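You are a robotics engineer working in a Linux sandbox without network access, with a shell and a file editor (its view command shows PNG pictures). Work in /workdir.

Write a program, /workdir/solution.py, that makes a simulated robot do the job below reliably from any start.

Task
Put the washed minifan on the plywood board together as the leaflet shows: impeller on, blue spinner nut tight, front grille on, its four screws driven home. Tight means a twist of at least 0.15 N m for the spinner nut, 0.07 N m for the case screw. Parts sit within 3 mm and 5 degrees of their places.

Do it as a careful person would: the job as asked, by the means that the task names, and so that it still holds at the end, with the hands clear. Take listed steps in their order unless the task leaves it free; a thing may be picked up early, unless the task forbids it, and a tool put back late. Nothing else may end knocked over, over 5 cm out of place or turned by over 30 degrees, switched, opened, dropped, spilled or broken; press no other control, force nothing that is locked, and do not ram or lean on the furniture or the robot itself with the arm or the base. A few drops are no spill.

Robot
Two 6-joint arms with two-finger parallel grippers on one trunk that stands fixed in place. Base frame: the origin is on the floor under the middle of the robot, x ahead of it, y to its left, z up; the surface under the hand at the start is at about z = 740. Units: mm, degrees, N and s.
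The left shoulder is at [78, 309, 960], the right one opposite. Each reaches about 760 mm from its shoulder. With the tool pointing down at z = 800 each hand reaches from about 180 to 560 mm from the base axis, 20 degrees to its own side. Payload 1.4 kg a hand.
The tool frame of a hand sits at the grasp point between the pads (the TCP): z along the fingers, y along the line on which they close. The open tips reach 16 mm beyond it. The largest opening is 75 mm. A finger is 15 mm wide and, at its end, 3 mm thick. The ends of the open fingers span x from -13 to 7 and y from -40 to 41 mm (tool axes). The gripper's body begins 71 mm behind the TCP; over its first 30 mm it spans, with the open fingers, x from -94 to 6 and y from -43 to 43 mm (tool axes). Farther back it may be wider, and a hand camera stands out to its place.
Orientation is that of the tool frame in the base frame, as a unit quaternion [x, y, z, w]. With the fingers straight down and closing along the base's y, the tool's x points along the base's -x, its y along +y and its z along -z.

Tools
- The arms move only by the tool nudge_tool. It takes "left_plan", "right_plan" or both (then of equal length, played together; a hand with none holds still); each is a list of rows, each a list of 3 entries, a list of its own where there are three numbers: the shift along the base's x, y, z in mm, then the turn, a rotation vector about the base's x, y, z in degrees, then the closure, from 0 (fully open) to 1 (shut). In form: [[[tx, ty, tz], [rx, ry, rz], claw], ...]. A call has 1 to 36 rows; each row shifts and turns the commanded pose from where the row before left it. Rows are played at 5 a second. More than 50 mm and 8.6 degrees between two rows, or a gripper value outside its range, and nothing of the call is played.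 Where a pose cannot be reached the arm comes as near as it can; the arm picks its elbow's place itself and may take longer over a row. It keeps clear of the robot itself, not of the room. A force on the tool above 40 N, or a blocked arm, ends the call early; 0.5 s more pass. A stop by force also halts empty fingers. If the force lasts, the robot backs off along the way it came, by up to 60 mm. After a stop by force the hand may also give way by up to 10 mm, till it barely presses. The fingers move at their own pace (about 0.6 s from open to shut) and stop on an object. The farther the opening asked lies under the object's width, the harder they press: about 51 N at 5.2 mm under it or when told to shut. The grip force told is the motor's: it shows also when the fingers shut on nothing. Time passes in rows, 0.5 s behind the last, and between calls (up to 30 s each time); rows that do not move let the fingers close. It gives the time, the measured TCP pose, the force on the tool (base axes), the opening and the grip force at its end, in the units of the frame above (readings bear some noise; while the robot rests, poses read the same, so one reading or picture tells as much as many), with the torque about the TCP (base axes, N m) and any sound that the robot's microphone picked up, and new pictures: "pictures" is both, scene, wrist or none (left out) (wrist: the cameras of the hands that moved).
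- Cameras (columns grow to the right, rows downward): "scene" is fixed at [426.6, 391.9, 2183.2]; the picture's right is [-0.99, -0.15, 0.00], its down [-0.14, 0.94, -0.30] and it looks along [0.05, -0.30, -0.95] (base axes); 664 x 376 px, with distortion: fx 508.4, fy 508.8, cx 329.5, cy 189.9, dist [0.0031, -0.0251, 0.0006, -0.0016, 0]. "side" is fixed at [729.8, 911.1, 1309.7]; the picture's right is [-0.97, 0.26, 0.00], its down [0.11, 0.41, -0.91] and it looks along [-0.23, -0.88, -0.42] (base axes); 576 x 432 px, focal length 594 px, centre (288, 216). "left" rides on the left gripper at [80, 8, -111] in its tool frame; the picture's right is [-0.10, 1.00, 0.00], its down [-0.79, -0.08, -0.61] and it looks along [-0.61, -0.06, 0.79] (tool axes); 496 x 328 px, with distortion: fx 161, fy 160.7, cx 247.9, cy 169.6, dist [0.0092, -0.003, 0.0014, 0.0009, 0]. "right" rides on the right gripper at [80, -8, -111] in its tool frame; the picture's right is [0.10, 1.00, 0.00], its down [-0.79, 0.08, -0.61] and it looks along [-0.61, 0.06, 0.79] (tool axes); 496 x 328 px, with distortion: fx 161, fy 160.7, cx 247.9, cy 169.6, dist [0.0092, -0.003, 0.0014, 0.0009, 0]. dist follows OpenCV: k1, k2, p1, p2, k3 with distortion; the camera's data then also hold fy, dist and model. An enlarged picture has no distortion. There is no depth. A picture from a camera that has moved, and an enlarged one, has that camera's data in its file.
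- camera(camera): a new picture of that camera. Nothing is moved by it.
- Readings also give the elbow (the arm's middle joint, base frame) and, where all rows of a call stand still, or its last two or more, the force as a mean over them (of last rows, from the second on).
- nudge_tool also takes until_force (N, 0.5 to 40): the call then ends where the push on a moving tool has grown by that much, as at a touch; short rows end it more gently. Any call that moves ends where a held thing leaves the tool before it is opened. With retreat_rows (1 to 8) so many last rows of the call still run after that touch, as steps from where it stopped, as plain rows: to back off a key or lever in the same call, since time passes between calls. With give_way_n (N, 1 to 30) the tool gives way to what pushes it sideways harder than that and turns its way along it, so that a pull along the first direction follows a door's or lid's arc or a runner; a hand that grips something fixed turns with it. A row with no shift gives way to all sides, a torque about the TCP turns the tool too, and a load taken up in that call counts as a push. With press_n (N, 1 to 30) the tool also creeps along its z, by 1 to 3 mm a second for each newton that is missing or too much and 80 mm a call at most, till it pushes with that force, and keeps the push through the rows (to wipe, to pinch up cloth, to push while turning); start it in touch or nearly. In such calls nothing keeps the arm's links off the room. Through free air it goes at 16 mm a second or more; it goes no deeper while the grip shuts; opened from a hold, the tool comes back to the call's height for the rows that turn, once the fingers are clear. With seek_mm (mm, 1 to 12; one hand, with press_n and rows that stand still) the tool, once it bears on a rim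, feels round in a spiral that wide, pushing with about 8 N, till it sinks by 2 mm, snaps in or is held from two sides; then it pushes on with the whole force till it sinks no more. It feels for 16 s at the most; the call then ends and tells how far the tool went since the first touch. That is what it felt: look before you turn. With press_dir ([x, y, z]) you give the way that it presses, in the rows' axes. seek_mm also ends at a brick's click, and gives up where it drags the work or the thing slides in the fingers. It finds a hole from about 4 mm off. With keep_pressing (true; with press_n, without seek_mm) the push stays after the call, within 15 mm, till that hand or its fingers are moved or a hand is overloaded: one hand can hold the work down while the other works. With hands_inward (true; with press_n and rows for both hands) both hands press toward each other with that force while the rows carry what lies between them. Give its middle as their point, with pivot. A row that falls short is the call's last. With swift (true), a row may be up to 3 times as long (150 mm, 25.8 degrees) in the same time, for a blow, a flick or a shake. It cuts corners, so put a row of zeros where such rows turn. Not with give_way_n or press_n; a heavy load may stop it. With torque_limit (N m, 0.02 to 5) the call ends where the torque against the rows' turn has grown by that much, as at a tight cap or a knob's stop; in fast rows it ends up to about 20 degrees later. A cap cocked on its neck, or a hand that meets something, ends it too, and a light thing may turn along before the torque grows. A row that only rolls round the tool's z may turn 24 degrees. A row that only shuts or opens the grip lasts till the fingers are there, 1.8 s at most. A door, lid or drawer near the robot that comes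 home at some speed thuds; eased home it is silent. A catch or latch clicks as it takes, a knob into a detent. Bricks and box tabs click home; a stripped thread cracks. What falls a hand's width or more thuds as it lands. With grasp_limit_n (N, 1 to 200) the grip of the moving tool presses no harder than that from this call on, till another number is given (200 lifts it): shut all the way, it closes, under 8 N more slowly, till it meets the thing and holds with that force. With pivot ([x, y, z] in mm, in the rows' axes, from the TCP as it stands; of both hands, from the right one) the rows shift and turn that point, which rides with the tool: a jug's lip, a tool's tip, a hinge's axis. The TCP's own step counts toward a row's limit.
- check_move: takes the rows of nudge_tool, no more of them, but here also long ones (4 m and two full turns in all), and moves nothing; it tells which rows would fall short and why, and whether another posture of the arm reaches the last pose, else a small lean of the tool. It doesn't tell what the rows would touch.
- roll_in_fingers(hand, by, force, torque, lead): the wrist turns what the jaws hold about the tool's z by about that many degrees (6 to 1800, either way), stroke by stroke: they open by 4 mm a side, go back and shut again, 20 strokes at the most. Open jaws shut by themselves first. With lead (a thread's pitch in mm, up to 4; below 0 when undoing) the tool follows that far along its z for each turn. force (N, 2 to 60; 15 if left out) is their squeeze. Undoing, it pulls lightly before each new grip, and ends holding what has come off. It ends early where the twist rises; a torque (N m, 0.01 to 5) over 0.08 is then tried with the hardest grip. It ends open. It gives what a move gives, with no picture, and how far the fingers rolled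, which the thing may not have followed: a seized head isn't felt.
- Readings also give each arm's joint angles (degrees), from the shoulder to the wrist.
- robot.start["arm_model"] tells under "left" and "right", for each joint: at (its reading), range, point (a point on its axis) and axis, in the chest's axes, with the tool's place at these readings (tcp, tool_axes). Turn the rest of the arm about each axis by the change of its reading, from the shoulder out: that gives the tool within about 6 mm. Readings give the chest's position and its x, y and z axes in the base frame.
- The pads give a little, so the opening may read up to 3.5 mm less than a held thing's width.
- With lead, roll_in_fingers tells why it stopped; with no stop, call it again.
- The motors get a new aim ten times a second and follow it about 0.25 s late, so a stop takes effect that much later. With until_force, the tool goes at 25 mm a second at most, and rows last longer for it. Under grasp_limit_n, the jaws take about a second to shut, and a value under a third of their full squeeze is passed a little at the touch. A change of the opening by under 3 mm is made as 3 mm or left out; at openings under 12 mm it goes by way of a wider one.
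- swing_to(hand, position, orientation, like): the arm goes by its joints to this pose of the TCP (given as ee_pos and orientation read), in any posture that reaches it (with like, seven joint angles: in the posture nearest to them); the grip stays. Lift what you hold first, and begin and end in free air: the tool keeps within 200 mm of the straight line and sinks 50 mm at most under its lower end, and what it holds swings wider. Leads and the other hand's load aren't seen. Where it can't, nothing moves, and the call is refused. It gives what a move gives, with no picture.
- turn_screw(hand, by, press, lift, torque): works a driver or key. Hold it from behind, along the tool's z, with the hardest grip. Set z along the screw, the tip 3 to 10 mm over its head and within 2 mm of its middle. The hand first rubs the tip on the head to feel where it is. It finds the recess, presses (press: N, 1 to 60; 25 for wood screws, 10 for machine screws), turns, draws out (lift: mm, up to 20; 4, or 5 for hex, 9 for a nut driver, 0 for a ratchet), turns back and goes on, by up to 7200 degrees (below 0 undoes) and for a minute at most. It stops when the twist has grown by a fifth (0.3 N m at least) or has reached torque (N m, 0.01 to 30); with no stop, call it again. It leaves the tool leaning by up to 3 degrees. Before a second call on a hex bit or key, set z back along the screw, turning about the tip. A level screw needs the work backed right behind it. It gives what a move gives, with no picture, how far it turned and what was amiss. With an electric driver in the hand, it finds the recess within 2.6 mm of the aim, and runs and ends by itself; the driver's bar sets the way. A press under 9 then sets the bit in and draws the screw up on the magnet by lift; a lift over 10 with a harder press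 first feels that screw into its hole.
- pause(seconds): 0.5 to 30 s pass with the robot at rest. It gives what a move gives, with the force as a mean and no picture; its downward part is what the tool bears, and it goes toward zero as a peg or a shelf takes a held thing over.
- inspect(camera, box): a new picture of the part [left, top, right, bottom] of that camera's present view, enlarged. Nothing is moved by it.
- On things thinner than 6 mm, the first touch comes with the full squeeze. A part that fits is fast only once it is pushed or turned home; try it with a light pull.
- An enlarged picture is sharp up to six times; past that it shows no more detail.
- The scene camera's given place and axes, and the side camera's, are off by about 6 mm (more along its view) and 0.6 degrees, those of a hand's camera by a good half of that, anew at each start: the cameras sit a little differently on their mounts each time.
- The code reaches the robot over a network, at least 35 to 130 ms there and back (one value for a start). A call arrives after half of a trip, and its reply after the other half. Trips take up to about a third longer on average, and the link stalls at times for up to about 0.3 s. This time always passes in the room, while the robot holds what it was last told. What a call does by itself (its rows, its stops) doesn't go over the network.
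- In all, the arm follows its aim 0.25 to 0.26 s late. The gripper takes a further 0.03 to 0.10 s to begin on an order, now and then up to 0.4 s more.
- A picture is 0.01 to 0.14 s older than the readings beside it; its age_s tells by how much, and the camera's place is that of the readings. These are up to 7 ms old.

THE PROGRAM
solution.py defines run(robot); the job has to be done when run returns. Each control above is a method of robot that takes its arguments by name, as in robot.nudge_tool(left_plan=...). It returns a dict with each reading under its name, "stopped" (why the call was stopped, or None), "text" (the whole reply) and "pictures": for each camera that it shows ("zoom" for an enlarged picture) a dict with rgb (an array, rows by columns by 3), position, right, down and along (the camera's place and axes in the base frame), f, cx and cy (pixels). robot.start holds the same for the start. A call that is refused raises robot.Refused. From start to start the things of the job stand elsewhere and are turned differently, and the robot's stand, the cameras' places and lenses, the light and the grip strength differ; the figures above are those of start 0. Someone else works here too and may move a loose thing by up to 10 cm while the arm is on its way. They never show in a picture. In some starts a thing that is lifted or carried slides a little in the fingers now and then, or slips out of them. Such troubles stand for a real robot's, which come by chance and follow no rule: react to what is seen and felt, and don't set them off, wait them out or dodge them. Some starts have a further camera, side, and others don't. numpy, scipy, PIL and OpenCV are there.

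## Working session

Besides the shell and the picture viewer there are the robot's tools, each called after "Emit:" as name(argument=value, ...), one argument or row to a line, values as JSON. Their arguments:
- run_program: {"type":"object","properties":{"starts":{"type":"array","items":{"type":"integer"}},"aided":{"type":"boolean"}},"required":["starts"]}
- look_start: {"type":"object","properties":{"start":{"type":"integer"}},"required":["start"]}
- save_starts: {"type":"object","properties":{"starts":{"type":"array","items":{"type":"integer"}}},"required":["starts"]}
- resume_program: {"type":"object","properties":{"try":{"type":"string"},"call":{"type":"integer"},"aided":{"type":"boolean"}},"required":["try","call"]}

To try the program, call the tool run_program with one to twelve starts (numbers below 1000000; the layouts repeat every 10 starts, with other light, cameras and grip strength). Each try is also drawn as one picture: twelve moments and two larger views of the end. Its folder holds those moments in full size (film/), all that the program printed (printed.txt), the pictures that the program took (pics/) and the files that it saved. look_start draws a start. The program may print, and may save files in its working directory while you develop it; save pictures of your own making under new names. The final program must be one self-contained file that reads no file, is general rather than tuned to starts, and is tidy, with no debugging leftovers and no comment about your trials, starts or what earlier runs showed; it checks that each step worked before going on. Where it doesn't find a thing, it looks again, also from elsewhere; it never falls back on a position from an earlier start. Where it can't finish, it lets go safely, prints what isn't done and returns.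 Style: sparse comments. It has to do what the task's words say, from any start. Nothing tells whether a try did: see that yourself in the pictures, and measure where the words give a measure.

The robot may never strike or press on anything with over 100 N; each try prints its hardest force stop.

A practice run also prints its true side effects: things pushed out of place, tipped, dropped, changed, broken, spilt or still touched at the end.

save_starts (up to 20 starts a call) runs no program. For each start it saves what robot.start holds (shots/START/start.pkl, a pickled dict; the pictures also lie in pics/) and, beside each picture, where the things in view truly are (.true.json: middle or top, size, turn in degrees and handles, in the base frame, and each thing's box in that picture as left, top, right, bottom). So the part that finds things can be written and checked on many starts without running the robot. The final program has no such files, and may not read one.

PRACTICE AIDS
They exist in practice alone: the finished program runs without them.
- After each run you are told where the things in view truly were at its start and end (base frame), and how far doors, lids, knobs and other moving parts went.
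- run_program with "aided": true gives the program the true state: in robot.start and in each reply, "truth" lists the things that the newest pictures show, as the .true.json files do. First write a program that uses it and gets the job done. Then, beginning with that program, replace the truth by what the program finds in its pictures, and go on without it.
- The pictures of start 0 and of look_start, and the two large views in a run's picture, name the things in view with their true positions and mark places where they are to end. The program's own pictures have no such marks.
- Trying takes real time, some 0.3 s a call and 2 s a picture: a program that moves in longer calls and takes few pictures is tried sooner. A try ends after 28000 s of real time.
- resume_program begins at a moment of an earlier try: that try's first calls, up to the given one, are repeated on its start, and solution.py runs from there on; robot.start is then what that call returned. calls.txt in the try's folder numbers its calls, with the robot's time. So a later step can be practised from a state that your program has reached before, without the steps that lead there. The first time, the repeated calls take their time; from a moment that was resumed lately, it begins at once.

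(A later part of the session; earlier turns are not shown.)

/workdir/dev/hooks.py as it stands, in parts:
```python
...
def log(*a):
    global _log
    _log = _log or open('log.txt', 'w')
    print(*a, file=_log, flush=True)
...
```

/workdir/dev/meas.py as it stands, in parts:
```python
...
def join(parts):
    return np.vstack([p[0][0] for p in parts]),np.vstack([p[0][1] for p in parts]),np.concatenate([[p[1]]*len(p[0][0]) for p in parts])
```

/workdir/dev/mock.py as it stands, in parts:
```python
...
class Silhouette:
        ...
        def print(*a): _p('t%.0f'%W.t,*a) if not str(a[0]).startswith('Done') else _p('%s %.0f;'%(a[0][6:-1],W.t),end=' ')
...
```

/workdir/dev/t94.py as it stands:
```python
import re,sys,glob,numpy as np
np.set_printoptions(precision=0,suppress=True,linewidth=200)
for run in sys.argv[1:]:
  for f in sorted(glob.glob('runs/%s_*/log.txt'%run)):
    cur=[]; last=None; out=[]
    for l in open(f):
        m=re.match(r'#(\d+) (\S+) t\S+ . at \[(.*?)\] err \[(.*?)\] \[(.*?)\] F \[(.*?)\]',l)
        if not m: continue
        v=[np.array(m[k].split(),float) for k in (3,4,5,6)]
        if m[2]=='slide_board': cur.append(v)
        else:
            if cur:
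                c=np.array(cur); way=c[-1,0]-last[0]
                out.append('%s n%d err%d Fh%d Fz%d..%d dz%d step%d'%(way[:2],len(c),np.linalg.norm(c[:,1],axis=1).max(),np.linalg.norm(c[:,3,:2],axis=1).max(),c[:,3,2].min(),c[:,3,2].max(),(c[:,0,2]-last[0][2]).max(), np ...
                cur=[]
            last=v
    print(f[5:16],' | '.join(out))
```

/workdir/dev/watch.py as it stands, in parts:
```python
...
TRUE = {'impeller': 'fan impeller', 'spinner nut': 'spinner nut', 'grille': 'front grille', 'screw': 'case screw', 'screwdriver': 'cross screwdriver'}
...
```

```bash
cd /workdir && python3 dev/t94.py 041 | cut -c1-220; grep -n "slide_board\|find_again\|return_board\|_grille score\|_holders score" runs/041_start89/log.txt | tail -50 | cut -c1-200
```

```text
041_start84 [154. -39.] n13 err77 Fh17 Fz0..4 dz0 step17 | [-136.   48.] n10 err62 Fh18 Fz-11..1 dz1 step23
041_start85 [109. -32.] n10 err75 Fh17 Fz0..5 dz0 step16 | [ 8. -1.] n2 err44 Fh12 Fz-3..-1 dz0 step5 | [-116.   41.] n8 err73 Fh16 Fz-13..3 dz4 step40 | [10.  1.] n4 err63 Fh14 Fz-1..0 dz0 step5
041_start86 [136. -74.] n12 err69 Fh16 Fz-1..3 dz0 step21 | [-141.   83.] n12 err78 Fh21 Fz-11..3 dz3 step36 | [14. -9.] n4 err69 Fh16 Fz-3..-1 dz0 step5
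041_start87 [ 86. -88.] n9 err61 Fh14 Fz0..0 dz0 step21 | [-86.  83.] n8 err87 Fh20 Fz-12..2 dz6 step52
041_start88 [121. -17.] n11 err82 Fh18 Fz0..3 dz0 step19 | [-103.   20.] n7 err72 Fh19 Fz-13..0 dz4 step37
041_start89 [ 113. -115.] n12 err64 Fh16 Fz-2..0 dz0 step23
041_start90 [104. -33.] n9 err66 Fh16 Fz-1..0 dz0 step17 | [12.  0.] n3 err54 Fh12 Fz-2..0 dz0 step6 | [-98.  37.] n7 err60 Fh22 Fz-11..6 dz1 step31
041_start91 [115. -17.] n9 err66 Fh16 Fz0..0 dz0 step20 | [-111.   27.] n8 err62 Fh17 Fz-11..-1 dz2 step24
041_start92 [  61. -104.] n10 err66 Fh17 Fz0..1 dz0 step21 | [-71. 104.] n10 err67 Fh18 Fz-6..0 dz3 step28
041_start93 [ 150. -113.] n12 err57 Fh15 Fz-2..0 dz0 step21 | [-168.  133.] n14 err80 Fh21 Fz-13..7 dz5 step43 | [ 15. -15.] n4 err62 Fh9 Fz-3..0 dz0 step5
341:    f123_grille score 0.84 n 357 off [-0.89  0.43 -0.08 -0.12 -0.01  0.18] 0.2s
346:    f126_grille score 0.85 n 371 off [ 0.44  0.21  0.02  0.02 -0.05 -0.03] 0.2s
353:    f129_grille score 0.87 n 352 off [ 0.49 -0.98 -0.12  0.08  0.01 -0.22] 0.2s
358:    f132_grille score 0.83 n 357 off [-1.44  0.76  0.31 -0.02  0.13  0.11] 0.1s
363:    f135_grille score 0.85 n 371 off [-0.16 -0.5  -1.44 -0.18  0.05  0.09] 0.2s
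370:    f138_grille score 0.88 n 352 off [-0.02  0.14  0.07  0.17 -0.   -0.02] 0.2s
375:    f141_grille score 0.85 n 357 off [-0.13  0.56  0.79  0.03 -0.    0.09] 0.3s
380:    f144_grille score 0.87 n 371 off [ 0.76 -0.01 -0.29 -0.03  0.    0.01] 0.2s
385:    f147_grille score 0.73 n 331 off [-0.24 -1.99 -0.05 -0.31  0.44 -0.07] 0.2s
392:    f150_grille score 0.86 n 354 off [ 0.69 -0.46  0.37  0.1  -0.08 -0.13] 0.2s
397:    f153_grille score 0.83 n 357 off [ 0.59  0.27  0.21 -0.02 -0.05  0.12] 0.1s
404:    f156_grille score 0.87 n 354 off [-1.19  1.02 -0.03  0.15 -0.06  0.17] 0.1s
409:    f159_grille score 0.84 n 357 off [-0.85  0.67  0.32 -0.02 -0.02  0.24] 0.2s
421:    f162_grille score 0.88 n 354 off [ 0.37 -0.42 -0.09  0.09 -0.09 -0.27] 0.2s
426:    f165_grille score 0.85 n 357 off [-0.93  0.92 -0.05 -0.03  0.03  0.09] 0.2s
433:    f168_grille score 0.87 n 354 off [ 0.31 -0.31 -0.43  0.05 -0.02 -0.13] 0.2s
438:    f171_grille score 0.83 n 357 off [ 0.01  0.1   0.24 -0.03 -0.02  0.03] 0.2s
445:    f174_grille score 0.87 n 354 off [-0.03 -0.42 -0.45  0.05  0.02 -0.06] 0.2s
450:    f177_grille score 0.85 n 357 off [-0.1   0.6  -0.13 -0.05 -0.01  0.06] 0.2s
475:    f180_grille score 0.85 n 261 off [-1.   -0.64 -0.25  0.11 -0.06  0.17] 0.2s
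489:    f192_grille score 0.86 n 280 off [ 0.01 -0.62 -0.08 -0.13 -0.07  0.11] 0.2s
506:    f196_grille score 0.50 n 318 off [-0.95 -0.74  1.08 -0.    0.02  0.21] 0.2s
508:    f197_grille score 0.87 n 355 off [ 0.73  0.05  0.23  0.1  -0.06  0.05] 0.1s
513:    f200_grille score 0.84 n 357 off [ 1.73 -0.37  0.17  0.01  0.02  0.02] 0.2s
520:    f203_grille score 0.86 n 355 off [ 1.8  -1.14 -0.1  -0.01 -0.02 -0.18] 0.2s
525:    f206_grille score 0.83 n 357 off [-0.04  0.35  0.04 -0.07  0.07  0.12] 0.2s
532:    f209_grille score 0.87 n 354 off [ 1.16 -0.69 -0.3   0.01 -0.   -0.2 ] 0.2s
537:    f212_grille score 0.84 n 357 off [ 0.01  0.92  0.6   0.03 -0.01  0.15] 0.2s
544:    f215_grille score 0.87 n 354 off [ 0.48 -0.56 -0.49  0.03  0.04 -0.13] 0.2s
549:    f218_grille score 0.84 n 357 off [-0.59  0.83  0.59  0.02  0.04  0.16] 0.2s
589:    f225_grille score 0.85 n 275 off [ 0.29 -0.78  0.61  0.01 -0.06  0.08] 0.2s
606:    f229_grille score 0.84 n 259 off [ 0.09 -0.21 -0.08 -0.02  0.1  -0.03] 0.2s
620:    f241_grille score 0.85 n 272 off [ 2.22  0.5   0.16 -0.11 -0.07 -0.11] 0.2s
653:    f246_grille score 0.83 n 256 off [-0.12 -0.04 -0.25  0.12  0.03  0.04] 0.1s
668:    f259_grille score 0.84 n 275 off [ 1.63  0.39  0.38 -0.14  0.   -0.1 ] 0.2s
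688:    f264_grille score 0.19 n 185 off [-0.66  1.25  2.21 -0.03  0.26 -0.07] 0.1s
690:    f265_grille score 0.66 n 362 off [-1.44 -0.1  -2.02 -0.1   0.04 -0.17] 0.2s
695:    f268_grille score 0.50 n 297 off [ 0.96 -0.32 -1.19 -0.11  0.15 -0.22] 0.2s
702:    f271_grille score 0.67 n 361 off [-1.16  0.5  -0.71  0.07  0.08 -0.07] 0.2s
707:    f274_grille score 0.53 n 306 off [ 1.5   0.01 -0.38  0.04 -0.16 -0.23] 0.2s
714:    f277_grille score 0.68 n 362 off [-0.8  -0.33 -0.48  0.    0.03 -0.18] 0.2s
719:    f280_grille score 0.49 n 299 off [ 0.94  0.11  0.58  0.01 -0.24 -0.11] 0.2s
726:    f283_grille score 0.66 n 362 off [-0.11 -0.69 -0.1  -0.11 -0.05 -0.23] 0.2s
731:    f286_grille score 0.49 n 301 off [ 1.34  0.04  0.27  0.04 -0.16 -0.2 ] 0.2s
768:    f292_grille score 0.83 n 260 off [ 1.05  0.8  -0.48  0.08  0.   -0.12] 0.2s
784:    f306_grille score 0.80 n 216 off [-0.43 -0.4   0.77  0.04  0.23  0.12] 0.2s
804:    f310_grille score 0.81 n 265 off [ 0.6   1.27 -0.23  0.07  0.11 -0.12] 0.2s
818:    f322_grille score 0.80 n 207 off [-0.35 -0.25  0.12  0.04  0.27 -0.  ] 0.2s
1125:>> slide_board FAILED the fan is not to be seen
1126:>> return_board FAILED the fan is not to be seen
```

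```bash
cd /workdir && cat > dev/t102.py <<'EOF'
import sys,re,glob
for f in sorted(glob.glob('runs/%s*/log.txt'%sys.argv[1])):
    out=[]
    for l in open(f):
        l=re.sub(r'array|\s+',lambda m:'' if m[0]=='array' else ' ',l); l=re.sub(r'(\d)\.\d*',r'\1',l) if not l.startswith('>> seize') else l
        if l.startswith('>> DROPPED'): out.append('\n  DROP'+l[10:].replace('screw','')[:110])
        elif l.startswith('>> steel_round'): m=re.match(r'>> steel_round t\d+ (\S+) (\S+) (.*) TRUE',l); out.append('L%d'%(m[3].count('(')) if m else 'L?')
        elif l.startswith('>> stray_grips'): out.append('G'+l[15:].split(')')[0].replace(' ','')+')')
        elif l.startswith('>> seize') and 'screw ' in l: w=l.split(); out.append('take=%s/%s'%(w[4][0],w[5]))
        elif l.startswith('>> take_fallen'): out.append('tf'+l[14:].replace('True','T').replace('False','F').strip()+';')
        elif l.startswith('>> stand_screw'): out.append('STAND=%s@%s'%(l.split()[3][0],l.split()[2]))
    print(f.split('/')[1],' '.join(out))
EOF
python3 dev/t102.py 041
```

```text
041_start84 take=T/7.6 
  DROP  [176 -76 -11] [(([146, -46, -83]), 80)]  STAND=F@t208 take=F/23.0 L1 G21[(-165,32,23) take=F/26.0 tft248 F F [144 -47 -83] 0; L1 G14[(15,-30,23) take=T/8.1 tft296 T F [119 -73 -83] 0; L1 take=T/7.8 tft331 T T [243 -15 -83] 0; STAND=T@t374 take=F/21.3 take=T/7.6 STAND=T@t422 take=T/7.8 
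  DROP  [218 -76 -32 ] [(([265, -96, -83]), 80)]  STAND=F@t443 take=F/23.0 L1 G55[(15,15,23) take=T/7.8 tft491 T F [263 -96 -83] 0; L1 take=T/7.8 tft521 T T [230 15 -83] 0; STAND=T@t578 take=T/7.6 
  DROP  [149 -86 11] [(([126, -54 , -83]), 80)]  STAND=F@t602 take=F/23.0 L1 G13[(-30,-30,26) take=T/8.1 tft659 T F [123 -56 -83] 0; L1 take=T/7.6 tft689 T T [246 -15 -83] 0; STAND=T@t730
041_start85 take=T/7.8 
  DROP  [162 -77 4] [(([156, -64, -84]), 80)]  STAND=F@t234 take=F/23.0 L1 G40[(15,-15,23) take=T/7.8 tft285 T F [156 -67 -83] 0; L1 take=T/7.8 tft315 T T [228 14 -83 ] 0; STAND=T@t358 take=F/21.5 take=T/7.8 STAND=T@t408 take=T/7.8 
  DROP  [147 -59 29] [(([143, -49, -84]), 80)]  STAND=F@t430 take=F/23.0 L1 G15[(0,32,20) take=T/7.8 tft478 T F [143 -51 -83 ] 0; L1 take=T/7.8 tft513 T T [230 16 -83] 0; STAND=F@t525 L1 take=T/7.5 tft555 T T [227 16 -83 ] 0; STAND=F@t566 L1 take=T/7.8 tft598 T T [224 12 -83 ] 0; STAND=F@t611 take=T/7.5 
  DROP  [ 177 -104 -11] [(([218, 16, -84]), 80), (([ 189, -103 , -79]), 0)]  STAND=F@t635 take=F/23.0 L2 take=T/7.5 tft665 T T [ 188 -110 -77] 1; STAND=T@t696
041_start86 take=T/7.6 
  DROP  [160 -72 8] [(([151, -68, -83]), 80)]  STAND=F@t191 take=F/23.1 L1 G19[(30,32,26) take=T/8.0 tft238 T F [153 -65 -83] 0; L1 G50[(15,-15,23) take=T/7.8 tft283 T F [227 13 -83 ] 0; L1 G41[(-15,-15,23) take=T/7.8 tft324 T F [230 14 -83 ] 0; L1 G41[(0,0,20) take=T/7.8 tft366 T F [230 15 -83 ] 0; L1 G41[(0,0,20) take=T/7.8 tft407 T F [229 14 -83 ] 0; take=T/7.6 take=F/21.6 L1 G44[(-165,0,23) take=T/2.7 tft487 T F [230 37 -83] 0; L2 G44[(-165,0,23) take=T/7.8 tft536 T F [230 34 -83] 0; L1 take=T/8.0 tft568 T T [245 18 -83 ] 0; STAND=F@t870 L1 take=T/7.8 tft903 T T [247 16 -83 ] 0; STAND=T@t962 take=T/7.8 
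  DROP  [132 -41 51 ] [(([250, -1, -83]), 80), (([133, -30, -84]), 80)]  STAND=F@t984 take=F/23.1 L2 take=T/7.8 tft1017 T T [254 -0 -83] 0; STAND=T@t1051 take=T/7.6 
  DROP  [ 220 -126 -40] [(([133, -30, -84]), 80), (([ 167, -155 , -84]), 80)]  STAND=F@t1071 take=F/23.1 L2 G51[(-180,15,20) take=T/7.6 tft1121 T F [ 171 -155 -83] 0; L2 take=T/7.8 tft1154 T T [246 2 -83 ] 0;
041_start87 take=T/7.7 
  DROP  [174 -76 -42 ] [(([220, -99, -84 ]), 80)]  STAND=F@t210 take=F/23.0 L1 G34[(0,0,20) take=F/19.5 tft242 F F [218 -96 -83] 0; L0 L0 L1 take=T/7.7 tft289 T T [ 281 -125 -83] 0; STAND=T@t328 take=T/7.7 take=F/22.1 L1 G44[(-165,0,23) take=T/7.6 tft416 T F [231 30 -83] 0; L1 take=T/7.7 tft449 T T [246 0 -83 ] 0; STAND=T@t488 take=T/7.7 
  DROP  [ 172 -124 -32 ] [(([ 180 , -128, -68]), 13)]  STAND=F@t511 take=F/23.0 L0 L0 L0 L0 L2 L0 take=T/7.7 
  DROP  [170 -51 5] [(([ 182 , -129 , -68]), 13), (([174, -51, -83]), 80)]  STAND=F@t616 take=F/23.0 L1 G34[(-15,0,23) take=T/7.8 tft667 T F [170 -48 -83 ] 0; L1 G47[(0,-15,20) take=T/7.7 tft712 T F [229 13 -83 ] 0; L1 G46[(0,-15,20) take=T/7.7 tft757 T F [229 14 -83 ] 0; L1 G51[(-15,0,23) take=T/8.0 tft804 T F [228 15 -83 ] 0; L1 G47[(0,-15,20) take=T/7.8 tft849 T F [231 14 -83] 0;
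041_start88 take=T/7.8 
  DROP  [174 -78 -40] [(([206, -70, -84]), 80)]  STAND=F@t204 take=F/22.9 L1 take=F/20.0 tft232 F F [203 -72 -77 ] 1; L0 L0 L1 take=F/20.0 tft273 F F [203 -72 -77] 1; L1 L0 take=F/22.0 take=T/7.8 STAND=T@t346 take=T/7.8 
  DROP  [134 -61 42] [(([206, -68, -84 ]), 80), (([138, -65, -84]), 80)]  STAND=F@t367 take=F/22.0 L2 G28[(0,15,20) take=T/8.1 tft428 T F [204 -69 -83] 0; L2 take=F/19.7 tft461 F F [230 15 -83] 0; G21[(165,-30,23) take=T/7.8 tft507 T F [136 -66 -83] 0; L2 take=T/7.8 tft545 T T [249 2 -83 ] 0; STAND=F@t556 L2 take=T/7.5 tft587 T T [211 -46 -83] 0; STAND=T@t634 take=T/7.8 
  DROP  [ 221 -127 -32 ] [(([248, -1, -84]), 80), (([204, -88, -85]), 80)]  STAND=F@t656 take=F/22.9 L2 G45[(-135,0,29) take=T/7.8 tft710 T F [201 -89 -83] 0; L2 take=T/7.8 tft744 T T [195 -17 -83 ] 0; STAND=T@t785
041_start89 take=T/7.6 
  DROP  [175 -77 -11] [(([136, -69, -83]), 80)]  STAND=F@t203 take=F/23.1 L1 G25[(165,32,23) take=T/2.3 tft252 T F [136 -70 -83] 0; L1 take=T/7.6 tft286 T T [251 4 -83 ] 0; STAND=F@t514 L1 take=T/7.6 tft548 T T [253 5 -83] 0; STAND=T@t608 take=T/7.6 take=F/22.1 L1 G41[(-180,15,20) take=T/7.6 tft709 T F [232 31 -83] 0; L1 take=T/7.6 tft746 T T [232 2 -83] 0; STAND=T@t808 take=T/7.6 
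  DROP  [157 -86 3] [(([152 , -84, -83 ]), 80)]  STAND=F@t829 take=F/23.1 L1 G23[(60,32,31) take=F/25.7 tft866 F F [153 -85 -83] 0; L1 G39[(-30,-15,26) take=T/17.5 tft916 T F [166 -92 -83] 0; L0 L0 L0 L0 L0 L0 L0 L0 L0 L0 L0 L0
041_start90 take=T/7.6 
  DROP  [173 -78 -41] [(([ 199, -112 , -84]), 80)]  STAND=F@t228 take=F/23.2 L1 G31[(0,15,20) take=T/8.0 tft274 T F [ 199 -113 -83] 0; L1 take=T/8.0 tft303 T T [231 10 -83 ] 0; STAND=T@t357 take=F/21.3 take=T/8.0 STAND=T@t404 take=T/8.0 
  DROP  [147 -63 27] [(([147, -61, -84]), 80)]  STAND=F@t426 take=F/23.2 L1 G27[(-135,-15,29) take=F/25.8 tft465 F F [146 -60 -83] 0; L1 take=T/7.6 tft500 T T [ 93 -130 -83] 0; STAND=F@t814 L1 take=T/7.6 tft845 T T [ 96 -125 -83] 0; STAND=F@t858 L1 take=T/7.6 tft888 T T [ 96 -121 -83] 0; STAND=T@t937 take=T/7.6 
  DROP  [ 220 -125 -43] []  STAND=F@t958 take=T/7.6 STAND=T@t1008
041_start91 take=T/7.8 
  DROP  [174 -78 -10] [(([177, -77, -67]), 13)]  STAND=F@t193 take=T/7.5 STAND=T@t264 take=F/21.3 take=T/7.8 STAND=T@t311 take=T/7.8 
  DROP  [205 -74 -26] [(([204, -87, -83]), 80)]  STAND=F@t331 take=F/23.1 L1 G38[(0,15,20) take=T/7.8 tft380 T F [205 -84 -83] 0; L1 take=T/7.5 tft413 T T [229 19 -83 ] 0; STAND=F@t579 L1 take=T/7.8 tft610 T T [229 21 -83] 0; STAND=F@t617 L1 G12[(15,48,23) take=T/7.5 tft660 T F [139 44 -83 ] 0; L1 G50[(15,0,23) take=T/7.8 tft709 T F [231 -5 -83] 0; L1 take=T/7.8 tft738 T T [229 15 -83] 0; STAND=T@t786 take=T/7.5 
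  DROP  [ 218 -125 -32 ] [(([ 260, -121 , -84]), 80)]  STAND=F@t806 take=F/23.1 L1 G58[(15,15,23) take=T/7.5 tft853 T F [ 260 -121 -83] 0; L1 take=F/19.8 tft883 F F [231 12 -83] 0; L0 L1 G44[(0,0,20) take=T/7.5 tft936 T F [188 73 -83] 0; L1 take=T/7.8 tft967 T T [228 15 -83 ] 0; STAND=F@t978 L1 take=T/7.8 tft1006 T T [226 15 -83 ] 0; STAND=T@t1053
041_start92 take=T/7.8 
  DROP  [175 -79 -43] []  STAND=F@t192 take=T/7.8 STAND=T@t226 take=T/7.8 take=F/22.1 L1 G31[(165,15,23) take=T/7.8 tft307 T F [235 38 -83] 0; L1 take=T/7.8 tft338 T T [231 1 -83] 0; STAND=T@t379 take=T/7.8 
  DROP  [150 -51 28] [(([150, -43, -83]), 79)]  STAND=F@t400 take=F/22.1 L1 G17[(-30,-15,26) take=T/7.8 tft458 T F [149 -43 -83] 0; L1 G43[(-15,0,23) take=T/7.8 tft500 T F [232 1 -83 ] 0; L1 G39[(0,15,20) take=T/7.5 tft542 T F [230 1 -83 ] 0; L1 G36[(15,0,23) take=T/7.8 tft584 T F [230 13 -83] 0; L1 G36[(0,15,20) take=T/7.8 tft629 T F [229 13 -83 ] 0; take=T/7.8 
  DROP  [198 -82 -16] [(([229 , 12, -82]), 80), (([201, -82, -83]), 80)]  STAND=F@t650 take=F/22.1 L2 G28[(-15,0,23) take=F/23.1 tft687 F F [202 -83 -83 ] 0; G37[(0,0,20) take=T/7.8 tft719 T F [229 13 -83] 0; L2 G29[(-15,0,23) take=F/23.9 tft746 F F [202 -82 -83 ] 0; G37[(-15,0,23) take=T/7.8 tft776 T F [230 12 -83 ] 0; L2 G25[(-15,0,23) take=F/23.9 tft802 F F [202 -83 -83] 0; G37[(-15,0,23) take=T/7.8 tft832 T F [231 13 -83] 0; L2 G31[(-15,0,23) take=F/23.4 tft859 F F [202 -83 -83 ] 0; G42[(0,0,20) take=T/7.8 tft889 T F [231 13 -83 ] 0; L2 G36[(-15,0,23) take=F/23.7 tft916 F F [202 -83 -83 ] 0; G37[(-15,0,23) take=T/7.5 tft947 T F [231 14 -83 ] 0;
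041_start93 take=T/7.7 
  DROP  [173 -78 -9] [(([150 , -53, -83]), 80)]  STAND=F@t201 take=F/23.0 L1 G23[(165,32,23) take=T/7.7 tft252 T F [151 -53 -83] 0; L1 take=T/7.7 tft286 T T [241 -0 -83] 0; STAND=T@t325 take=T/7.7 take=F/21.8 L1 G43[(-165,-15,23) take=T/7.7 tft407 T F [232 29 -83 ] 0; L1 take=T/7.7 tft440 T T [247 0 -83] 0; STAND=T@t476 take=T/7.7 
  DROP  [ 174 -121 -32 ] [(([ 174, -123 , -67]), 11)]  STAND=F@t496 take=T/7.7 STAND=T@t534 take=T/7.7 
  DROP  [ 210 -112 -25] []  STAND=F@t557 take=T/7.7 STAND=T@t596
```

```bash
cd /workdir && sed -n 818,870p runs/041_start89/log.txt | cut -c1-260 | sed 's/  */ /g'; tail -12 runs/041_start89/log.txt | cut -c1-300
```

```text
 f322_grille score 0.80 n 207 off [-0.35 -0.25 0.12 0.04 0.27 -0. ] 0.2s
 s323_20 score 0.67 [166.11 -92.15 -83.21] z 0.1 hd 90 moved [-0.41 -1.16 0. ] [(array([ 1.7 , 0.2 , -0.46]), 80)] 0.7s
>> stray_grips 39 [(-30, -15, 26), (-30, 0, 26), (150, -15, 26), (-30, -30, 26)]
#734 travel t886.6 r at [184.74 -61.04 34.43] err [-2.84 -1.35 -0.81] [-0.28 -0.16 0.29] F [-0.4 -0.2 1.5] M [0.02, 0.03, 0.03] gap 26.7 0.0 
#735 move_screw t888.8 r at [175.16 -77.15 -36.62] err [-2.35 -1.39 0.68] [-0.39 -0.08 0.31] F [-0.5 -0.6 0. ] M [-0.01, 0.0, 0.0] gap 26.7 0.1 
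 s324_14 score 0.65 [165.78 -94.26 -83.22] z 0.1 hd 90 moved [-2. 0.74 0. ] [(array([ 3.71, -0.54, -0.46]), 80)] 0.2s
#737 seize t890.3 r at [172.98 -80.4 -50.85] err [-0.22 -1.87 0.95] [-0.42 -0.17 0.31] F [ 2.3 -0.1 0.1] M [-0.02, 0.02, -0.01] gap 26.7 0.1 
#738 lower t891.7 r at [170.69 -86.73 -64.6 ] err [-2.13 -1.76 0.55] [-0.45 0.09 0.34] F [-1. 0.5 0.9] M [-0.03, 0.01, 0.01] gap 26.7 0.0 
#739 lower t892.7 r at [170.14 -86.53 -67.3 ] err [-1.83 -1.26 0.84] [-0.45 0.09 0.34] F [ 0.2 -0.8 3.1] M [-0.08, 0.02, 0.01] gap 26.7 0.0 
#740 lower t893.7 r at [170.36 -86.58 -67.71] err [-1.93 -1.46 3.44] [-0.45 0.09 0.34] F [ 2.2 -1.3 6.7] M [-0.15, 0.0, 0.01] gap 26.7 0.0 
#741 settle t894.6 r at [169.97 -86.01 -68.57] err [-1.33 -1.16 2.54] [ 0.18 0.62 -0.09] F [ 1.2 -3. 11.3] M [-0.13, 0.01, 0.1] gap 27.1 0.2 
#742 settle t895.5 r at [169.95 -85.91 -68.06] err [-1.23 -1.16 0.5 ] [ 0.32 0.68 -0.1 ] F [ 3.4 -2.5 9.3] M [-0.15, 0.05, 0.05] gap 27.1 0.4 
 s325_14 score 0.68 [165.21 -93.07 -83.21] z 0.1 hd 90 moved [1.27 0.33 0. ] [(array([ 2.43, -0.87, -0.46]), 80)] 0.2s
#744 seize t896.7 r at [169.84 -86.33 -68.26] err [-1.63 -0.96 0.3 ] [ 0.37 0.8 -0.14] F [ 0.7 -1.3 10. ] M [-0.29, 0.05, 0.07] gap 17.5 53.1 
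#745 seize t898.5 r at [176.41 -72.88 -62.82] err [ 7.13 -4.86 -18.61] [-2.03 -1.99 0.44] F [ -1.4 0.4 -18.1] M [0.17, 0.41, -0.01] gap 17.5 52.9 
>> seize t898 screw True 17.5 [11.68 -6.94 20.42]
#746 move_screw t900.9 r at [187.91 -48.22 13.66] err [ 9.16 -6.95 -21.41] [-3.1 -1.85 1.41] F [ -3.7 2.4 -20.1] M [-0.32, 0.58, 0.37] gap 18.2 53.1 
#748 travel t903.6 r at [253.67 -3.5 -34.37] err [ 2.02 -4.1 1.2 ] [-0.57 -0.9 0.84] F [ -1.4 1. -16.4] M [-0.13, 0.33, 0.23] gap 17.8 52.8 
#749 settle t904.8 r at [253. -8.39 -59.6 ] err [-2.7 -2.48 -1.03] [-0.13 -0.18 0.3 ] F [ -0.2 -1.1 -16.3] M [0.02, 0.21, 0.2] gap 17.5 53.0 
#750 settle t905.6 r at [251.18 -7.96 -58.9 ] err [-1.9 -0.78 -0.33] [0. 0.5 0.33] F [ -3.3 -2. -16.5] M [0.14, 0.12, 0.23] gap 17.5 53.4 
#751 settle t906.5 r at [251.46 -6.79 -58.5 ] err [-0.8 -1.28 0.07] [-0.01 0.51 0.23] F [ -1.2 -1.6 -15.8] M [0.06, 0.18, 0.22] gap 17.5 53.0 
#752 settle t907.3 r at [251.46 -7.28 -60.09] err [-1.3 -1.18 -1.53] [-0.06 0.04 0.2 ] F [ 1. -4.1 -14.7] M [0.02, 0.25, 0.24] gap 17.5 53.4 
#753 settle t908.1 r at [250.9 -6.09 -57.69] err [ 0. -0.88 0.87] [-0.52 -0.02 -0.23] F [ 0.5 -3.7 -17.5] M [0.16, 0.09, 0.21] gap 17.8 53.3 
#754 lower t909.3 r at [250.63 -6.74 -61.31] err [-0.56 -0.52 5.26] [-0.54 0.24 -0.25] F [ -4.9 -4. -11.1] M [0.17, -0.03, 0.12] gap 17.5 53.2 
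#755 lower t910.3 r at [250.68 -6.93 -61.7 ] err [-0.75 -0.52 7.86] [-0.39 0.31 -0.26] F [-1.7 -5.9 -8.3] M [0.09, 0.08, 0.11] gap 17.5 53.4 
#756 lower t911.3 r at [250.75 -7.33 -62.01] err [-1.15 -0.52 10.55] [-0.5 0.35 -0.25] F [-0.8 -5.3 -5.1] M [0.06, 0.06, 0.16] gap 17.5 53.5 
#757 release t912.1 r at [250.71 -6.62 -60.2 ] err [ 0.7 -0.1 2.8] [-0.2 -0.42 -0.33] F [ 4.1 -5.6 -13.1] M [0.11, 0.26, 0.22] gap 17.8 53.1 
#758 release t913.1 r at [236.44 -15.08 -47.16] err [-4.9 15.6 15.6] [ 3.84 1.75 -2.93] F [ 1.5 -0.9 -2.2] M [-0.07, -0.05, 0.05] gap 25.7 0.1 
#759 release t915.5 r at [220.83 -23.57 16.47] err [-5.26 16.91 18.35] [ 4.11 1.98 -3.48] F [ 0.1 1.1 -1. ] M [-0.02, -0.06, 0.02] gap 25.7 0.0 
>> lay t916 screw
>> move_screw t916 True TRUE [(array([252.17, -13.15, -83.19]), 80)]
>> take_fallen t916 True False [166.11 -92.15 -83.21] 0.1
 check 761 5 right hand would fall short: row 1 (row 1: joint 4 at its end (1 is at the shoulder); short by 13.0 mm and 1.0 degrees; another posture of the arm reaches the last pose)
 check 762 5 right hand would fall short: row 1, 2, 3, 4, 5 (row 1: joint 4 at its end (1 is at the shoulder); short by 13.0 mm and 1.0 degrees; no clear posture reaches the last pose
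 check 763 6 right hand would fall short: row 1 (row 1: joint 4 at its end (1 is at the shoulder); short by 13.0 mm and 1.0 degrees; another posture of the arm reaches the last pose)
 check 764 6 right hand would fall short: row 1 (row 1: joint 4 at its end (1 is at the shoulder); short by 13.0 mm and 1.0 degrees; another posture of the arm reaches the last pose)
 check 765 7 right hand would fall short: row 1 (row 1: joint 4 at its end (1 is at the shoulder); short by 13.0 mm and 1.0 degrees; another posture of the arm reaches the last pose)
 check 766 7 right hand would fall short: row 1 (row 1: joint 4 at its end (1 is at the shoulder); short by 13.0 mm and 1.0 degrees; another posture of the arm reaches the last pose)
 check 767 8 right hand would fall short: row 1 (row 1: joint 4 at its end (1 is at the shoulder); short by 13.0 mm and 1.0 degrees; another posture of the arm reaches the last pose)
 check 768 8 right hand would fall short: row 1 (row 1: joint 4 at its end (1 is at the shoulder); short by 13.0 mm and 1.0 degrees; another posture of the arm reaches the last pose)
 check 769 9 right hand would fall short: row 1 (row 1: joint 4 at its end (1 is at the shoulder); short by 13.0 mm and 1.0 degrees; another posture of the arm reaches the last pose)
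 check 770 9 right hand would fall short: row 1 (row 1: joint 4 at its end (1 is at the shoulder); short by 13.0 mm and 1.0 degrees; another posture of the arm reaches the last pose)
 check 771 9 right hand would fall short: row 1 (row 1: joint 4 at its end (1 is at the shoulder); short by 13.0 mm and 1.0 degrees; another posture of the arm reaches the last pose)
 check 772 10 right hand would fall short: row 1 (row 1: joint 4 at its end (1 is at the shoulder); short by 13.0 mm and 1.0 degrees; another posture of the arm reaches the last pose)
 check 773 10 right hand would fall short: row 1 (row 1: joint 4 at its end (1 is at the shoulder); short by 13.0 mm and 1.0 degrees; another posture of the arm reaches the last pose)
>> steel_round t916 190 -70 [] TRUE [(array([252.17, -13.15, -83.19]), 80)]
 check 775 6 right hand would fall short: row 1, 2 (row 1: joint 4 at its end (1 is at the shoulder); short by 13.0 mm and 1.0 degrees; another posture of the arm reaches the last pos
 check 776 6 right hand would fall short: row 1, 2, 3, 4, 5, 6 (row 1: joint 4 at its end (1 is at the shoulder); short by 13.0 mm and 1.0 degrees; no clear posture reaches the last p
 check 777 6 right hand would fall short: row 1 (row 1: joint 4 at its end (1 is at the shoulder); short by 13.0 mm and 1.0 degrees; another posture of the arm reaches the last pose)
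 check 778 6 right hand would fall short: row 1 (row 1: joint 4 at its end (1 is at the shoulder); short by 13.0 mm and 1.0 degrees; another posture of the arm reaches the last pose)
 check 779 7 right hand would fall short: row 1 (row 1: joint 4 at its end (1 is at the shoulder); short by 13.0 mm and 1.0 degrees; another posture of the arm reaches the last pose)
 check 780 7 right hand would fall short: row 1 (row 1: joint 4 at its end (1 is at the shoulder); short by 13.0 mm and 1.0 degrees; another posture of the arm reaches the last pose)
 check 781 8 right hand would fall short: row 1 (row 1: joint 4 at its end (1 is at the shoulder); short by 13.0 mm and 1.0 degrees; another posture of the arm reaches the last pose)
   check 1027 5 right hand would fall short: row 1 (row 1: joint 4 at its end (1 is at the shoulder); short by 13.0 mm and 1.0 degrees; another posture of the arm reaches the last pose)
   check 1028 6 right hand would fall short: row 1 (row 1: joint 4 at its end (1 is at the shoulder); short by 13.0 mm and 1.0 degrees; another posture of the arm reaches the last pose)
   check 1029 6 right hand would fall short: row 1 (row 1: joint 4 at its end (1 is at the shoulder); short by 13.0 mm and 1.0 degrees; another posture of the arm reaches the last pose)
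   check 1030 7 right hand would fall short: row 1 (row 1: joint 4 at its end (1 is at the shoulder); short by 13.0 mm and 1.0 degrees; another posture of the arm reaches the last pose)
   check 1031 8 right hand would fall short: row 1 (row 1: joint 4 at its end (1 is at the shoulder); short by 13.0 mm and 1.0 degrees; another posture of the arm reaches the last pose)
   check 1032 8 right hand would fall short: row 1 (row 1: joint 4 at its end (1 is at the shoulder); short by 13.0 mm and 1.0 degrees; another posture of the arm reaches the last pose)
   check 1033 9 right hand would fall short: row 1 (row 1: joint 4 at its end (1 is at the shoulder); short by 13.0 mm and 1.0 degrees; another posture of the arm reaches the last pose)
   check 1034 10 right hand would fall short: row 1 (row 1: joint 4 at its end (1 is at the shoulder); short by 13.0 mm and 1.0 degrees; another posture of the arm reaches the last pose)
   check 1035 10 right hand would fall short: row 1 (row 1: joint 4 at its end (1 is at the shoulder); short by 13.0 mm and 1.0 degrees; another posture of the arm reaches the last pose)
>> slide_board FAILED the fan is not to be seen
>> return_board FAILED the fan is not to be seen
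#1036 travel t960.0 r at [ 397.93 -116.02  170.96] err [0.54 0.17 0.25] [ 0.21  0.03 -0.07] F [ 1.3  0.2 -0.2] M [-0.01, -0.02, -0.01] gap 25.7 0.0  
```

View /workdir/runs/041_start89/film.png

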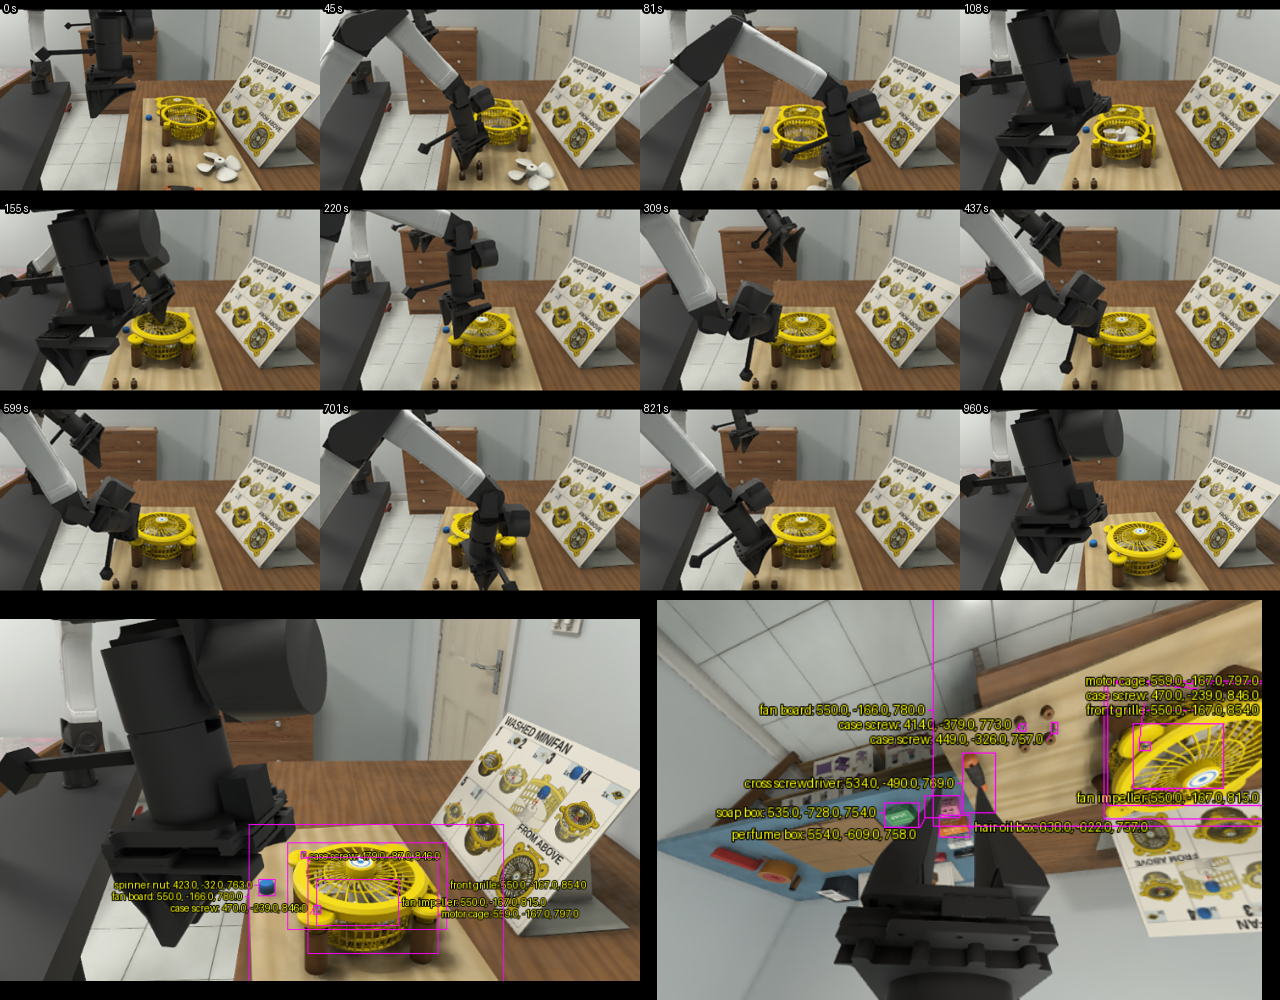

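```bash
cd /workdir && f(){ awk "/take_fallen t$2/{p=1} p{print} /stand_screw/&&p{exit}" runs/041_start$1/log.txt | sed 's/  */ /g; s/array//g' | cut -c1-${3:-210}; }; f 85 513 | head -14; echo; f 88 545 | head -6; echo; f 90 845 | head -6; echo; f 91 610 | head -8; echo;  f 91 967 | head -5
```

```text
>> take_fallen t513 True True [230.09 16. -83.19] 0.1
>> set_in t513 False [-76.1 -76.1] [296.74 98.75 -66.92] [ 2.6 -0.5 -2. ] []
#440 travel t514.4 l at [-240.17 -521.45 171.03] err [0.01 0.35 0.68] [-0.15 -0.01 0.12] F [ 1. -0.3 -0.3] M [-0.02, 0.01, -0.01] gap 75.0 0.0 
#441 travel t515.8 r at [230.06 24.36 -31.83] err [-0.57 -1.06 3.2 ] [-0.25 -0.29 -0.01] F [ 0.6 -0.1 -0.1] M [0.01, 0.01, -0.01] gap 7.8 54.3 
#442 settle t517.0 r at [228.06 23.88 -59.97] err [ 0.46 0.77 -2.13] [0.02 0.46 0.04] F [-0.5 0.3 1.8] M [-0.01, 0.0, 0.01] gap 7.8 53.3 
#443 settle t517.8 r at [228.84 23.49 -58.71] err [-0.34 0.47 -0.73] [-0.02 -0.01 -0. ] F [ 3.7 -0.4 -1.8] M [-0.03, -0.05, 0.05] gap 7.8 53.7 
#444 lower t518.9 r at [228.39 23.98 -65.76] err [0.36 0.43 0.27] [-0.06 -0.11 -0.01] F [-1.7 -0.2 1.7] M [0.01, -0.01, 0.01] gap 7.8 54.2 
#445 lower t519.9 r at [228.45 24.73 -67.95] err [ 0.84 -0.17 1.06] [-0.06 -0.11 -0.01] F [ 0.2 -0.5 0.1] M [-0.02, -0.01, -0.01] gap 7.8 53.9 
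#446 lower t520.9 r at [228.98 24.56 -69.23] err [ 0.31 -0.47 2.76] [ 0.08 -0.02 -0.16] F [ 0. -0.1 7. ] M [-0.14, -0.01, 0.03] gap 7.8 54.4 
#447 release t521.7 r at [229.11 24.97 -68.72] err [ 0.19 -0.4 1.5 ] [-0. -0. -0.] F [0.8 0.3 2.6] M [-0.07, -0.02, -0.01] gap 7.8 54.6 
#448 release t522.7 r at [226.34 24.73 -68.88] err [1.99 1.7 1.6 ] [ 0.64 -0.47 -0.32] F [1. 1.7 2.1] M [-0.01, 0.03, 0.0] gap 19.8 0.0 
#449 release t524.7 r at [227.2 24.63 -26.3 ] err [-0.41 -0.72 -2.36] [ 0.03 -0.25 -0.03] F [ 0.2 1. -0.7] M [-0.01, -0.02, -0.03] gap 19.8 0.0 
>> lay t525 screw
>> stand_screw t525 False []

>> take_fallen t545 True True [249.41 2.12 -83.2 ] 0.1
>> set_in t545 False [-76.1 -76.1] [324. 69.58 -59.3 ] [-2.1 -0.4 0.7] []
#505 travel t546.2 l at [-241.45 -474.76 170.25] err [-0.66 0.29 -0.06] [ 0.01 -0.02 -0.08] F [ 0.6 0.2 -0.1] M [-0.03, 0.03, 0.0] gap 75.1 0.1 
#506 travel t547.6 r at [253.36 11.65 -35.22] err [ 0.46 -1.03 -0.68] [-0.31 -0.11 0.08] F [0. 0.1 0.9] M [0.01, 0.01, -0.01] gap 7.8 53.3 
#507 settle t548.9 r at [253.31 9.83 -56.96] err [-0.86 0.19 0.54] [-0.3 -0.11 0.08] F [-1.1 -0.3 0.6] M [0.0, 0.01, 0.02] gap 7.8 54.1 
#508 lower t550.1 r at [253.27 9.61 -64.28] err [-0.97 0.34 1.22] [-0.3 -0.11 0.08] F [-0.5 -0.6 0.9] M [-0.01, 0.03, 0.02] gap 7.8 53.7 

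>> take_fallen t845 True True [ 96.6 -125.56 -83.24] 0.2
>> set_in t845 False [-76.1 -76.1] [179.93 -42.73 -60.77] [-2.8 -2. 0.8] []
#720 travel t846.8 l at [-230.98 -513.9 167.81] err [ 0.87 -0.54 -0.83] [-0.19 0.07 0.08] F [-1. 1. 0.4] M [-0.02, 0.01, 0.0] gap 74.9 0.2 
#721 travel t849.0 r at [ 92. -136.63 -31.14] err [-2.21 1.03 0.49] [ 0.01 -0.19 -0.13] F [0.4 0.7 1.3] M [-0.02, 0.01, -0.01] gap 7.6 50.7 
#722 settle t850.2 r at [ 90.89 -134.39 -54.85] err [ 0.12 0.2 -0.21] [-0.08 0.05 -0.17] F [-1.8 -0.4 0.9] M [0.02, 0.02, -0.02] gap 7.6 51.0 
#723 lower t851.4 r at [ 90.56 -133.57 -62.35] err [ 0.97 -0.21 0.3 ] [-0.08 0.08 -0.02] F [-0.2 -0.5 0.9] M [0.01, 0.01, -0.02] gap 7.6 50.9 

>> take_fallen t610 True True [229.5 21.44 -83.21] 0.1
#551 travel t612.3 r at [124.64 34.58 65.64] err [0. 0. 0.] [-0. -0. -0.] F [ 0. 0. -1.5] M [-0.02, 0.0, 0.0] gap 0.0 44.1 stopped in row 8 (right hand): the held thing left the tool; the commanded pose is now 
>> set_in t612 False [-76.1 -76.1] [202.59 98.67 45.53] [ 0. 0. -1.5] []
#553 travel t613.8 l at [-240.62 -492.67 170.12] err [-0.31 0.43 0.49] [0.07 0.2 0.11] F [-0.1 -0.4 0.4] M [-0.02, 0.0, -0.01] gap 75.0 0.1 stops so far: 1, the hardest at 40 N
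#554 release t614.5 r at [124.65 34.3 64.85] err [-0.21 0.2 0.2 ] [ 0.12 -0.01 -0.1 ] F [0.7 0.1 1.4] M [-0.01, 0.04, 0.01] gap 0.0 44.1 stops so far: 1, the hardest at 40 N
#555 release t615.5 r at [124.65 34.3 64.85] err [-0.21 0.2 0.2 ] [ 0.12 -0.01 -0.1 ] F [ 0.6 -0.2 0.1] M [0.03, 0.0, 0.02] gap 20.1 0.0 stops so far: 1, the hardest at 40 N
#556 release t617.3 r at [123.96 34.08 108.32] err [ 0.45 0.41 -1.48] [-0.1 0.13 0.11] F [-0.9 0.4 -1.3] M [0.01, -0.01, -0.01] gap 20.1 0.1 stops so far: 1, the hardest at 40 N
>> lay t617 screw

>> take_fallen t967 True True [228.85 15.5 -83.2 ] 0.1
>> set_in t967 False [-76.1 76.1] [308.2 -73.39 -58.84] [ 0.3 -1.3 -0.6] []
#913 travel t968.3 l at [-243.42 -490.38 169.61] err [ 0.92 -0.08 -0.36] [-0.18 -0.14 -0.1 ] F [-0.3 -0.5 -0.8] M [-0.01, -0.02, 0.01] gap 75.0 0.1 stops so far: 1, the hardest at 40 N
#914 travel t969.7 r at [230.53 26.02 -32.02] err [-0.23 -0.37 1.46] [-0.13 -0.08 0.16] F [-0.2 -1. 0.8] M [-0.01, 0.0, 0.01] gap 7.8 56.9 stops so far: 1, the hardest at 40 N
#915 settle t970.9 r at [230.1 26.23 -57. ] err [ 0.25 -0.2 -0.48] [-0.05 0.01 0.27] F [-0.5 -0.4 1.3] M [0.01, 0.04, 0.04] gap 7.8 57.3 stops so far: 1, the hardest at 40 N
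```

```bash
cd /workdir && f(){ awk "/take_fallen t$2/{p=1} p{print} /stand_screw/&&p{exit}" runs/041_start$1/log.txt | sed 's/  */ /g; s/array//g' ; }; for a in "86 568" "89 286" "90 500" "91 413"; do echo == $a; f $a | grep -E "^>> (hover|landed|feel_in|set_in)" | cut -c1-150 | sed -n '1,6p;$p'; f $a | grep -E "^>> (correct)" | cut -c1-120 | head -7; done
```

```text
== 86 568
>> hover t598 [-0.34 -0.57 14.33]
>> landed [-3.23 0.95 7.25] [-2. -1.7 3.7] [(([ 0.19, -4.44, 12. ]), 100.0, 23)]
>> feel_in t617 [-4.39 1.41 7.16] [-0.8 0.1 1.7]
>> hover t650 [ 0.13 0.02 12.86]
>> landed [-1.6 1.27 9.01] [-4.6 -3.3 8.6] [(([ 0.19, -4.44, 14. ]), 103.0, 24)]
>> feel_in t667 [-1.51 1.82 9.22] [-0.1 -0.2 3.6]
>> set_in t849 False [-76.1 -76.1] [-2.31 5.32 10.37] [0. 0.5 7. ] [(([-0.85, 0.45, 15. ]), 103.0, 21)]
>> correct 4.30 [ 2.29 -3.59 15.15] [17.73 3.56 21.03] [-0.96 0. -0.26]
>> correct 2.00 [-0.36 -1.03 13.81] [17.7 5.55 20.79] [-0.96 0. -0.26]
>> correct 0.28 [-0.34 -0.57 14.33] [17.55 5.78 20.81] [-0.96 0. -0.26]
>> correct 3.48 [ 2.84 -2.4 15.46] [18.31 5.29 17.45] [-1. -0. -0.03]
>> correct 0.76 [ 0.58 1.07 13.09] [19.06 5.21 17.41] [-1. -0. -0.03]
>> correct 1.32 [ 0.26 1.09 15.45] [18.53 4.09 16.93] [-1. -0. -0.03]
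>> correct 0.63 [ 0.13 0.02 12.86] [18.82 4.49 17.32] [-1. -0. -0.03]
== 89 286
>> hover t315 [-0.18 -0.31 13.54]
>> landed [-2.34 -1.02 1.69] [-5.4 -3.2 5.8] [(([ 0.8 , -6.72, 6. ]), 160.0, 13)]
>> feel_in t331 [-1.88 -0.51 1.57] [-2.4 -1.3 1. ]
>> hover t343 [ 0.4 0.5 14.41]
>> landed [-2.56 -1.29 1.1 ] [-1.1 -0.3 2.6] [(([ 0.03, -7.91, 7. ]), 144.0, 6)]
>> feel_in t358 [-1.88 0.81 1.39] [-0.4 0.2 0.4]
>> set_in t492 False [ 76.1 -76.1] [-2.66 0.06 2. ] [-1.6 -4.5 4.9] [(([-0.18, -6.93, 8. ]), 157.0, 7)]
>> correct 3.70 [ 1.9 -4.05 11.76] [16.88 0.05 21.55] [-0.94 0.12 -0.33]
>> correct 1.55 [-0.88 -0.67 16.1 ] [16.41 1.48 21.92] [-0.94 0.12 -0.33]
>> correct 0.56 [-0.18 -0.31 13.54] [16.06 1.8 21.64] [-0.94 0.12 -0.33]
>> correct 1.53 [ 0.71 -0.67 16.34] [16.38 0.73 20.58] [-0.94 0.12 -0.33]
>> correct 1.07 [ 0.4 0.5 14.41] [16.63 -0.2 20.11] [-0.94 0.12 -0.33]
>> correct 1.12 [ 1.15 0.34 13.78] [16.15 -0.59 19.18] [-0.94 0.12 -0.33]
>> correct 1.21 [ 0.24 -0.02 12.95] [16.75 -1.53 18.69] [-0.94 0.12 -0.33]
== 90 500
>> hover t522 [-0.15 0.15 14.46]
>> landed [-7.48 2.08 9.16] [-2.3 -1.1 4. ] [(([-3.79, -6.62, 14. ]), -53.0, 16)]
>> feel_in t541 [-4.04 0.89 1.85] [-1. 0.1 2.8]
>> hover t581 [-0.07 -0.66 13.96]
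>> landed [-6.91 -0.4 12.99] [-1.3 -1. 5. ] [(([-4.53, -4.52, 15. ]), -52.0, 3)]
>> feel_in t600 [-7.99 -1.03 13.37] [-0.6 -0.5 3.4]
>> set_in t792 False [-76.1 -76.1] [-7.97 0.96 17.31] [1.6 0.7 5.8] [(([-5.94, -4.54, 15. ]), -53.0, 0)]
>> correct 2.56 [ 2.69 -1.85 14.73] [17.17 0.42 23.3 ] [-0.89 -0. -0.45]
>> correct 0.31 [-0.15 0.15 14.46] [17.15 0.44 23.61] [-0.89 -0. -0.45]
>> correct 4.11 [ 2.64 -0.17 13.18] [19.34 0.51 20.13] [-0.98 -0. -0.19]
>> correct 4.90 [-1.84 -0.56 20.03] [14.89 2.47 20.79] [-0.98 -0. -0.19]
>> correct 1.77 [-0.35 -1.58 16.97] [13.81 3.81 20.35] [-0.98 -0. -0.19]
>> correct 3.15 [-0.07 -0.66 13.96] [16.85 4.39 19.76] [-0.98 -0. -0.19]
>> correct 3.27 [-0.34 -1.88 17.17] [13.75 3.72 18.95] [-0.98 -0. -0.19]
== 91 413
>> hover t430 [-0.4 0.04 14.56]
>> landed [-1.22 0.74 2.1 ] [-2.1 0.1 3.3] [(([-0.4 , -7.55, 7. ]), 49.0, 4)]
>> feel_in t445 [-1.49 0.88 1.53] [-3. -0.9 1.7]
>> hover t467 [-0.04 0.14 14.37]
>> landed [-4.36 1.98 8.4 ] [-4.5 -0.5 6.3] [(([-3.18, -6.04, 14. ]), 48.0, 11)]
>> feel_in t480 [-1.08 0.56 2.3 ] [-2.3 -1. 0.2]
>> set_in t562 False [-76.1 -76.1] [-0.88 1.17 1.93] [-4.4 -0.7 3.4] [(([-1.09, -6.82, 6. ]), 48.0, 3)]
>> correct 4.54 [-1.94 -0.22 12.38] [17.18 3.29 24.68] [-0.89 -0.12 -0.44]
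>> correct 0.23 [-0.4 0.04 14.56] [17.38 3.33 24.56] [-0.89 -0.12 -0.44]
>> correct 1.88 [ 1.28 -0.77 15.42] [18.29 3.27 22.92] [-0.89 -0.12 -0.44]
>> correct 0.44 [ 0.45 0.62 14.44] [17.88 3.18 23.06] [-0.89 -0.12 -0.44]
>> correct 0.10 [-0.04 0.14 14.37] [17.9 3.2 23.15] [-0.89 -0.12 -0.44]
>> correct 0.89 [ 1.46 -0.43 14.96] [18.37 3.19 22.39] [-0.89 -0.12 -0.44]
>> correct 0.34 [ 0.28 0.14 14.05] [18.49 3.28 22.69] [-0.89 -0.12 -0.44]
```

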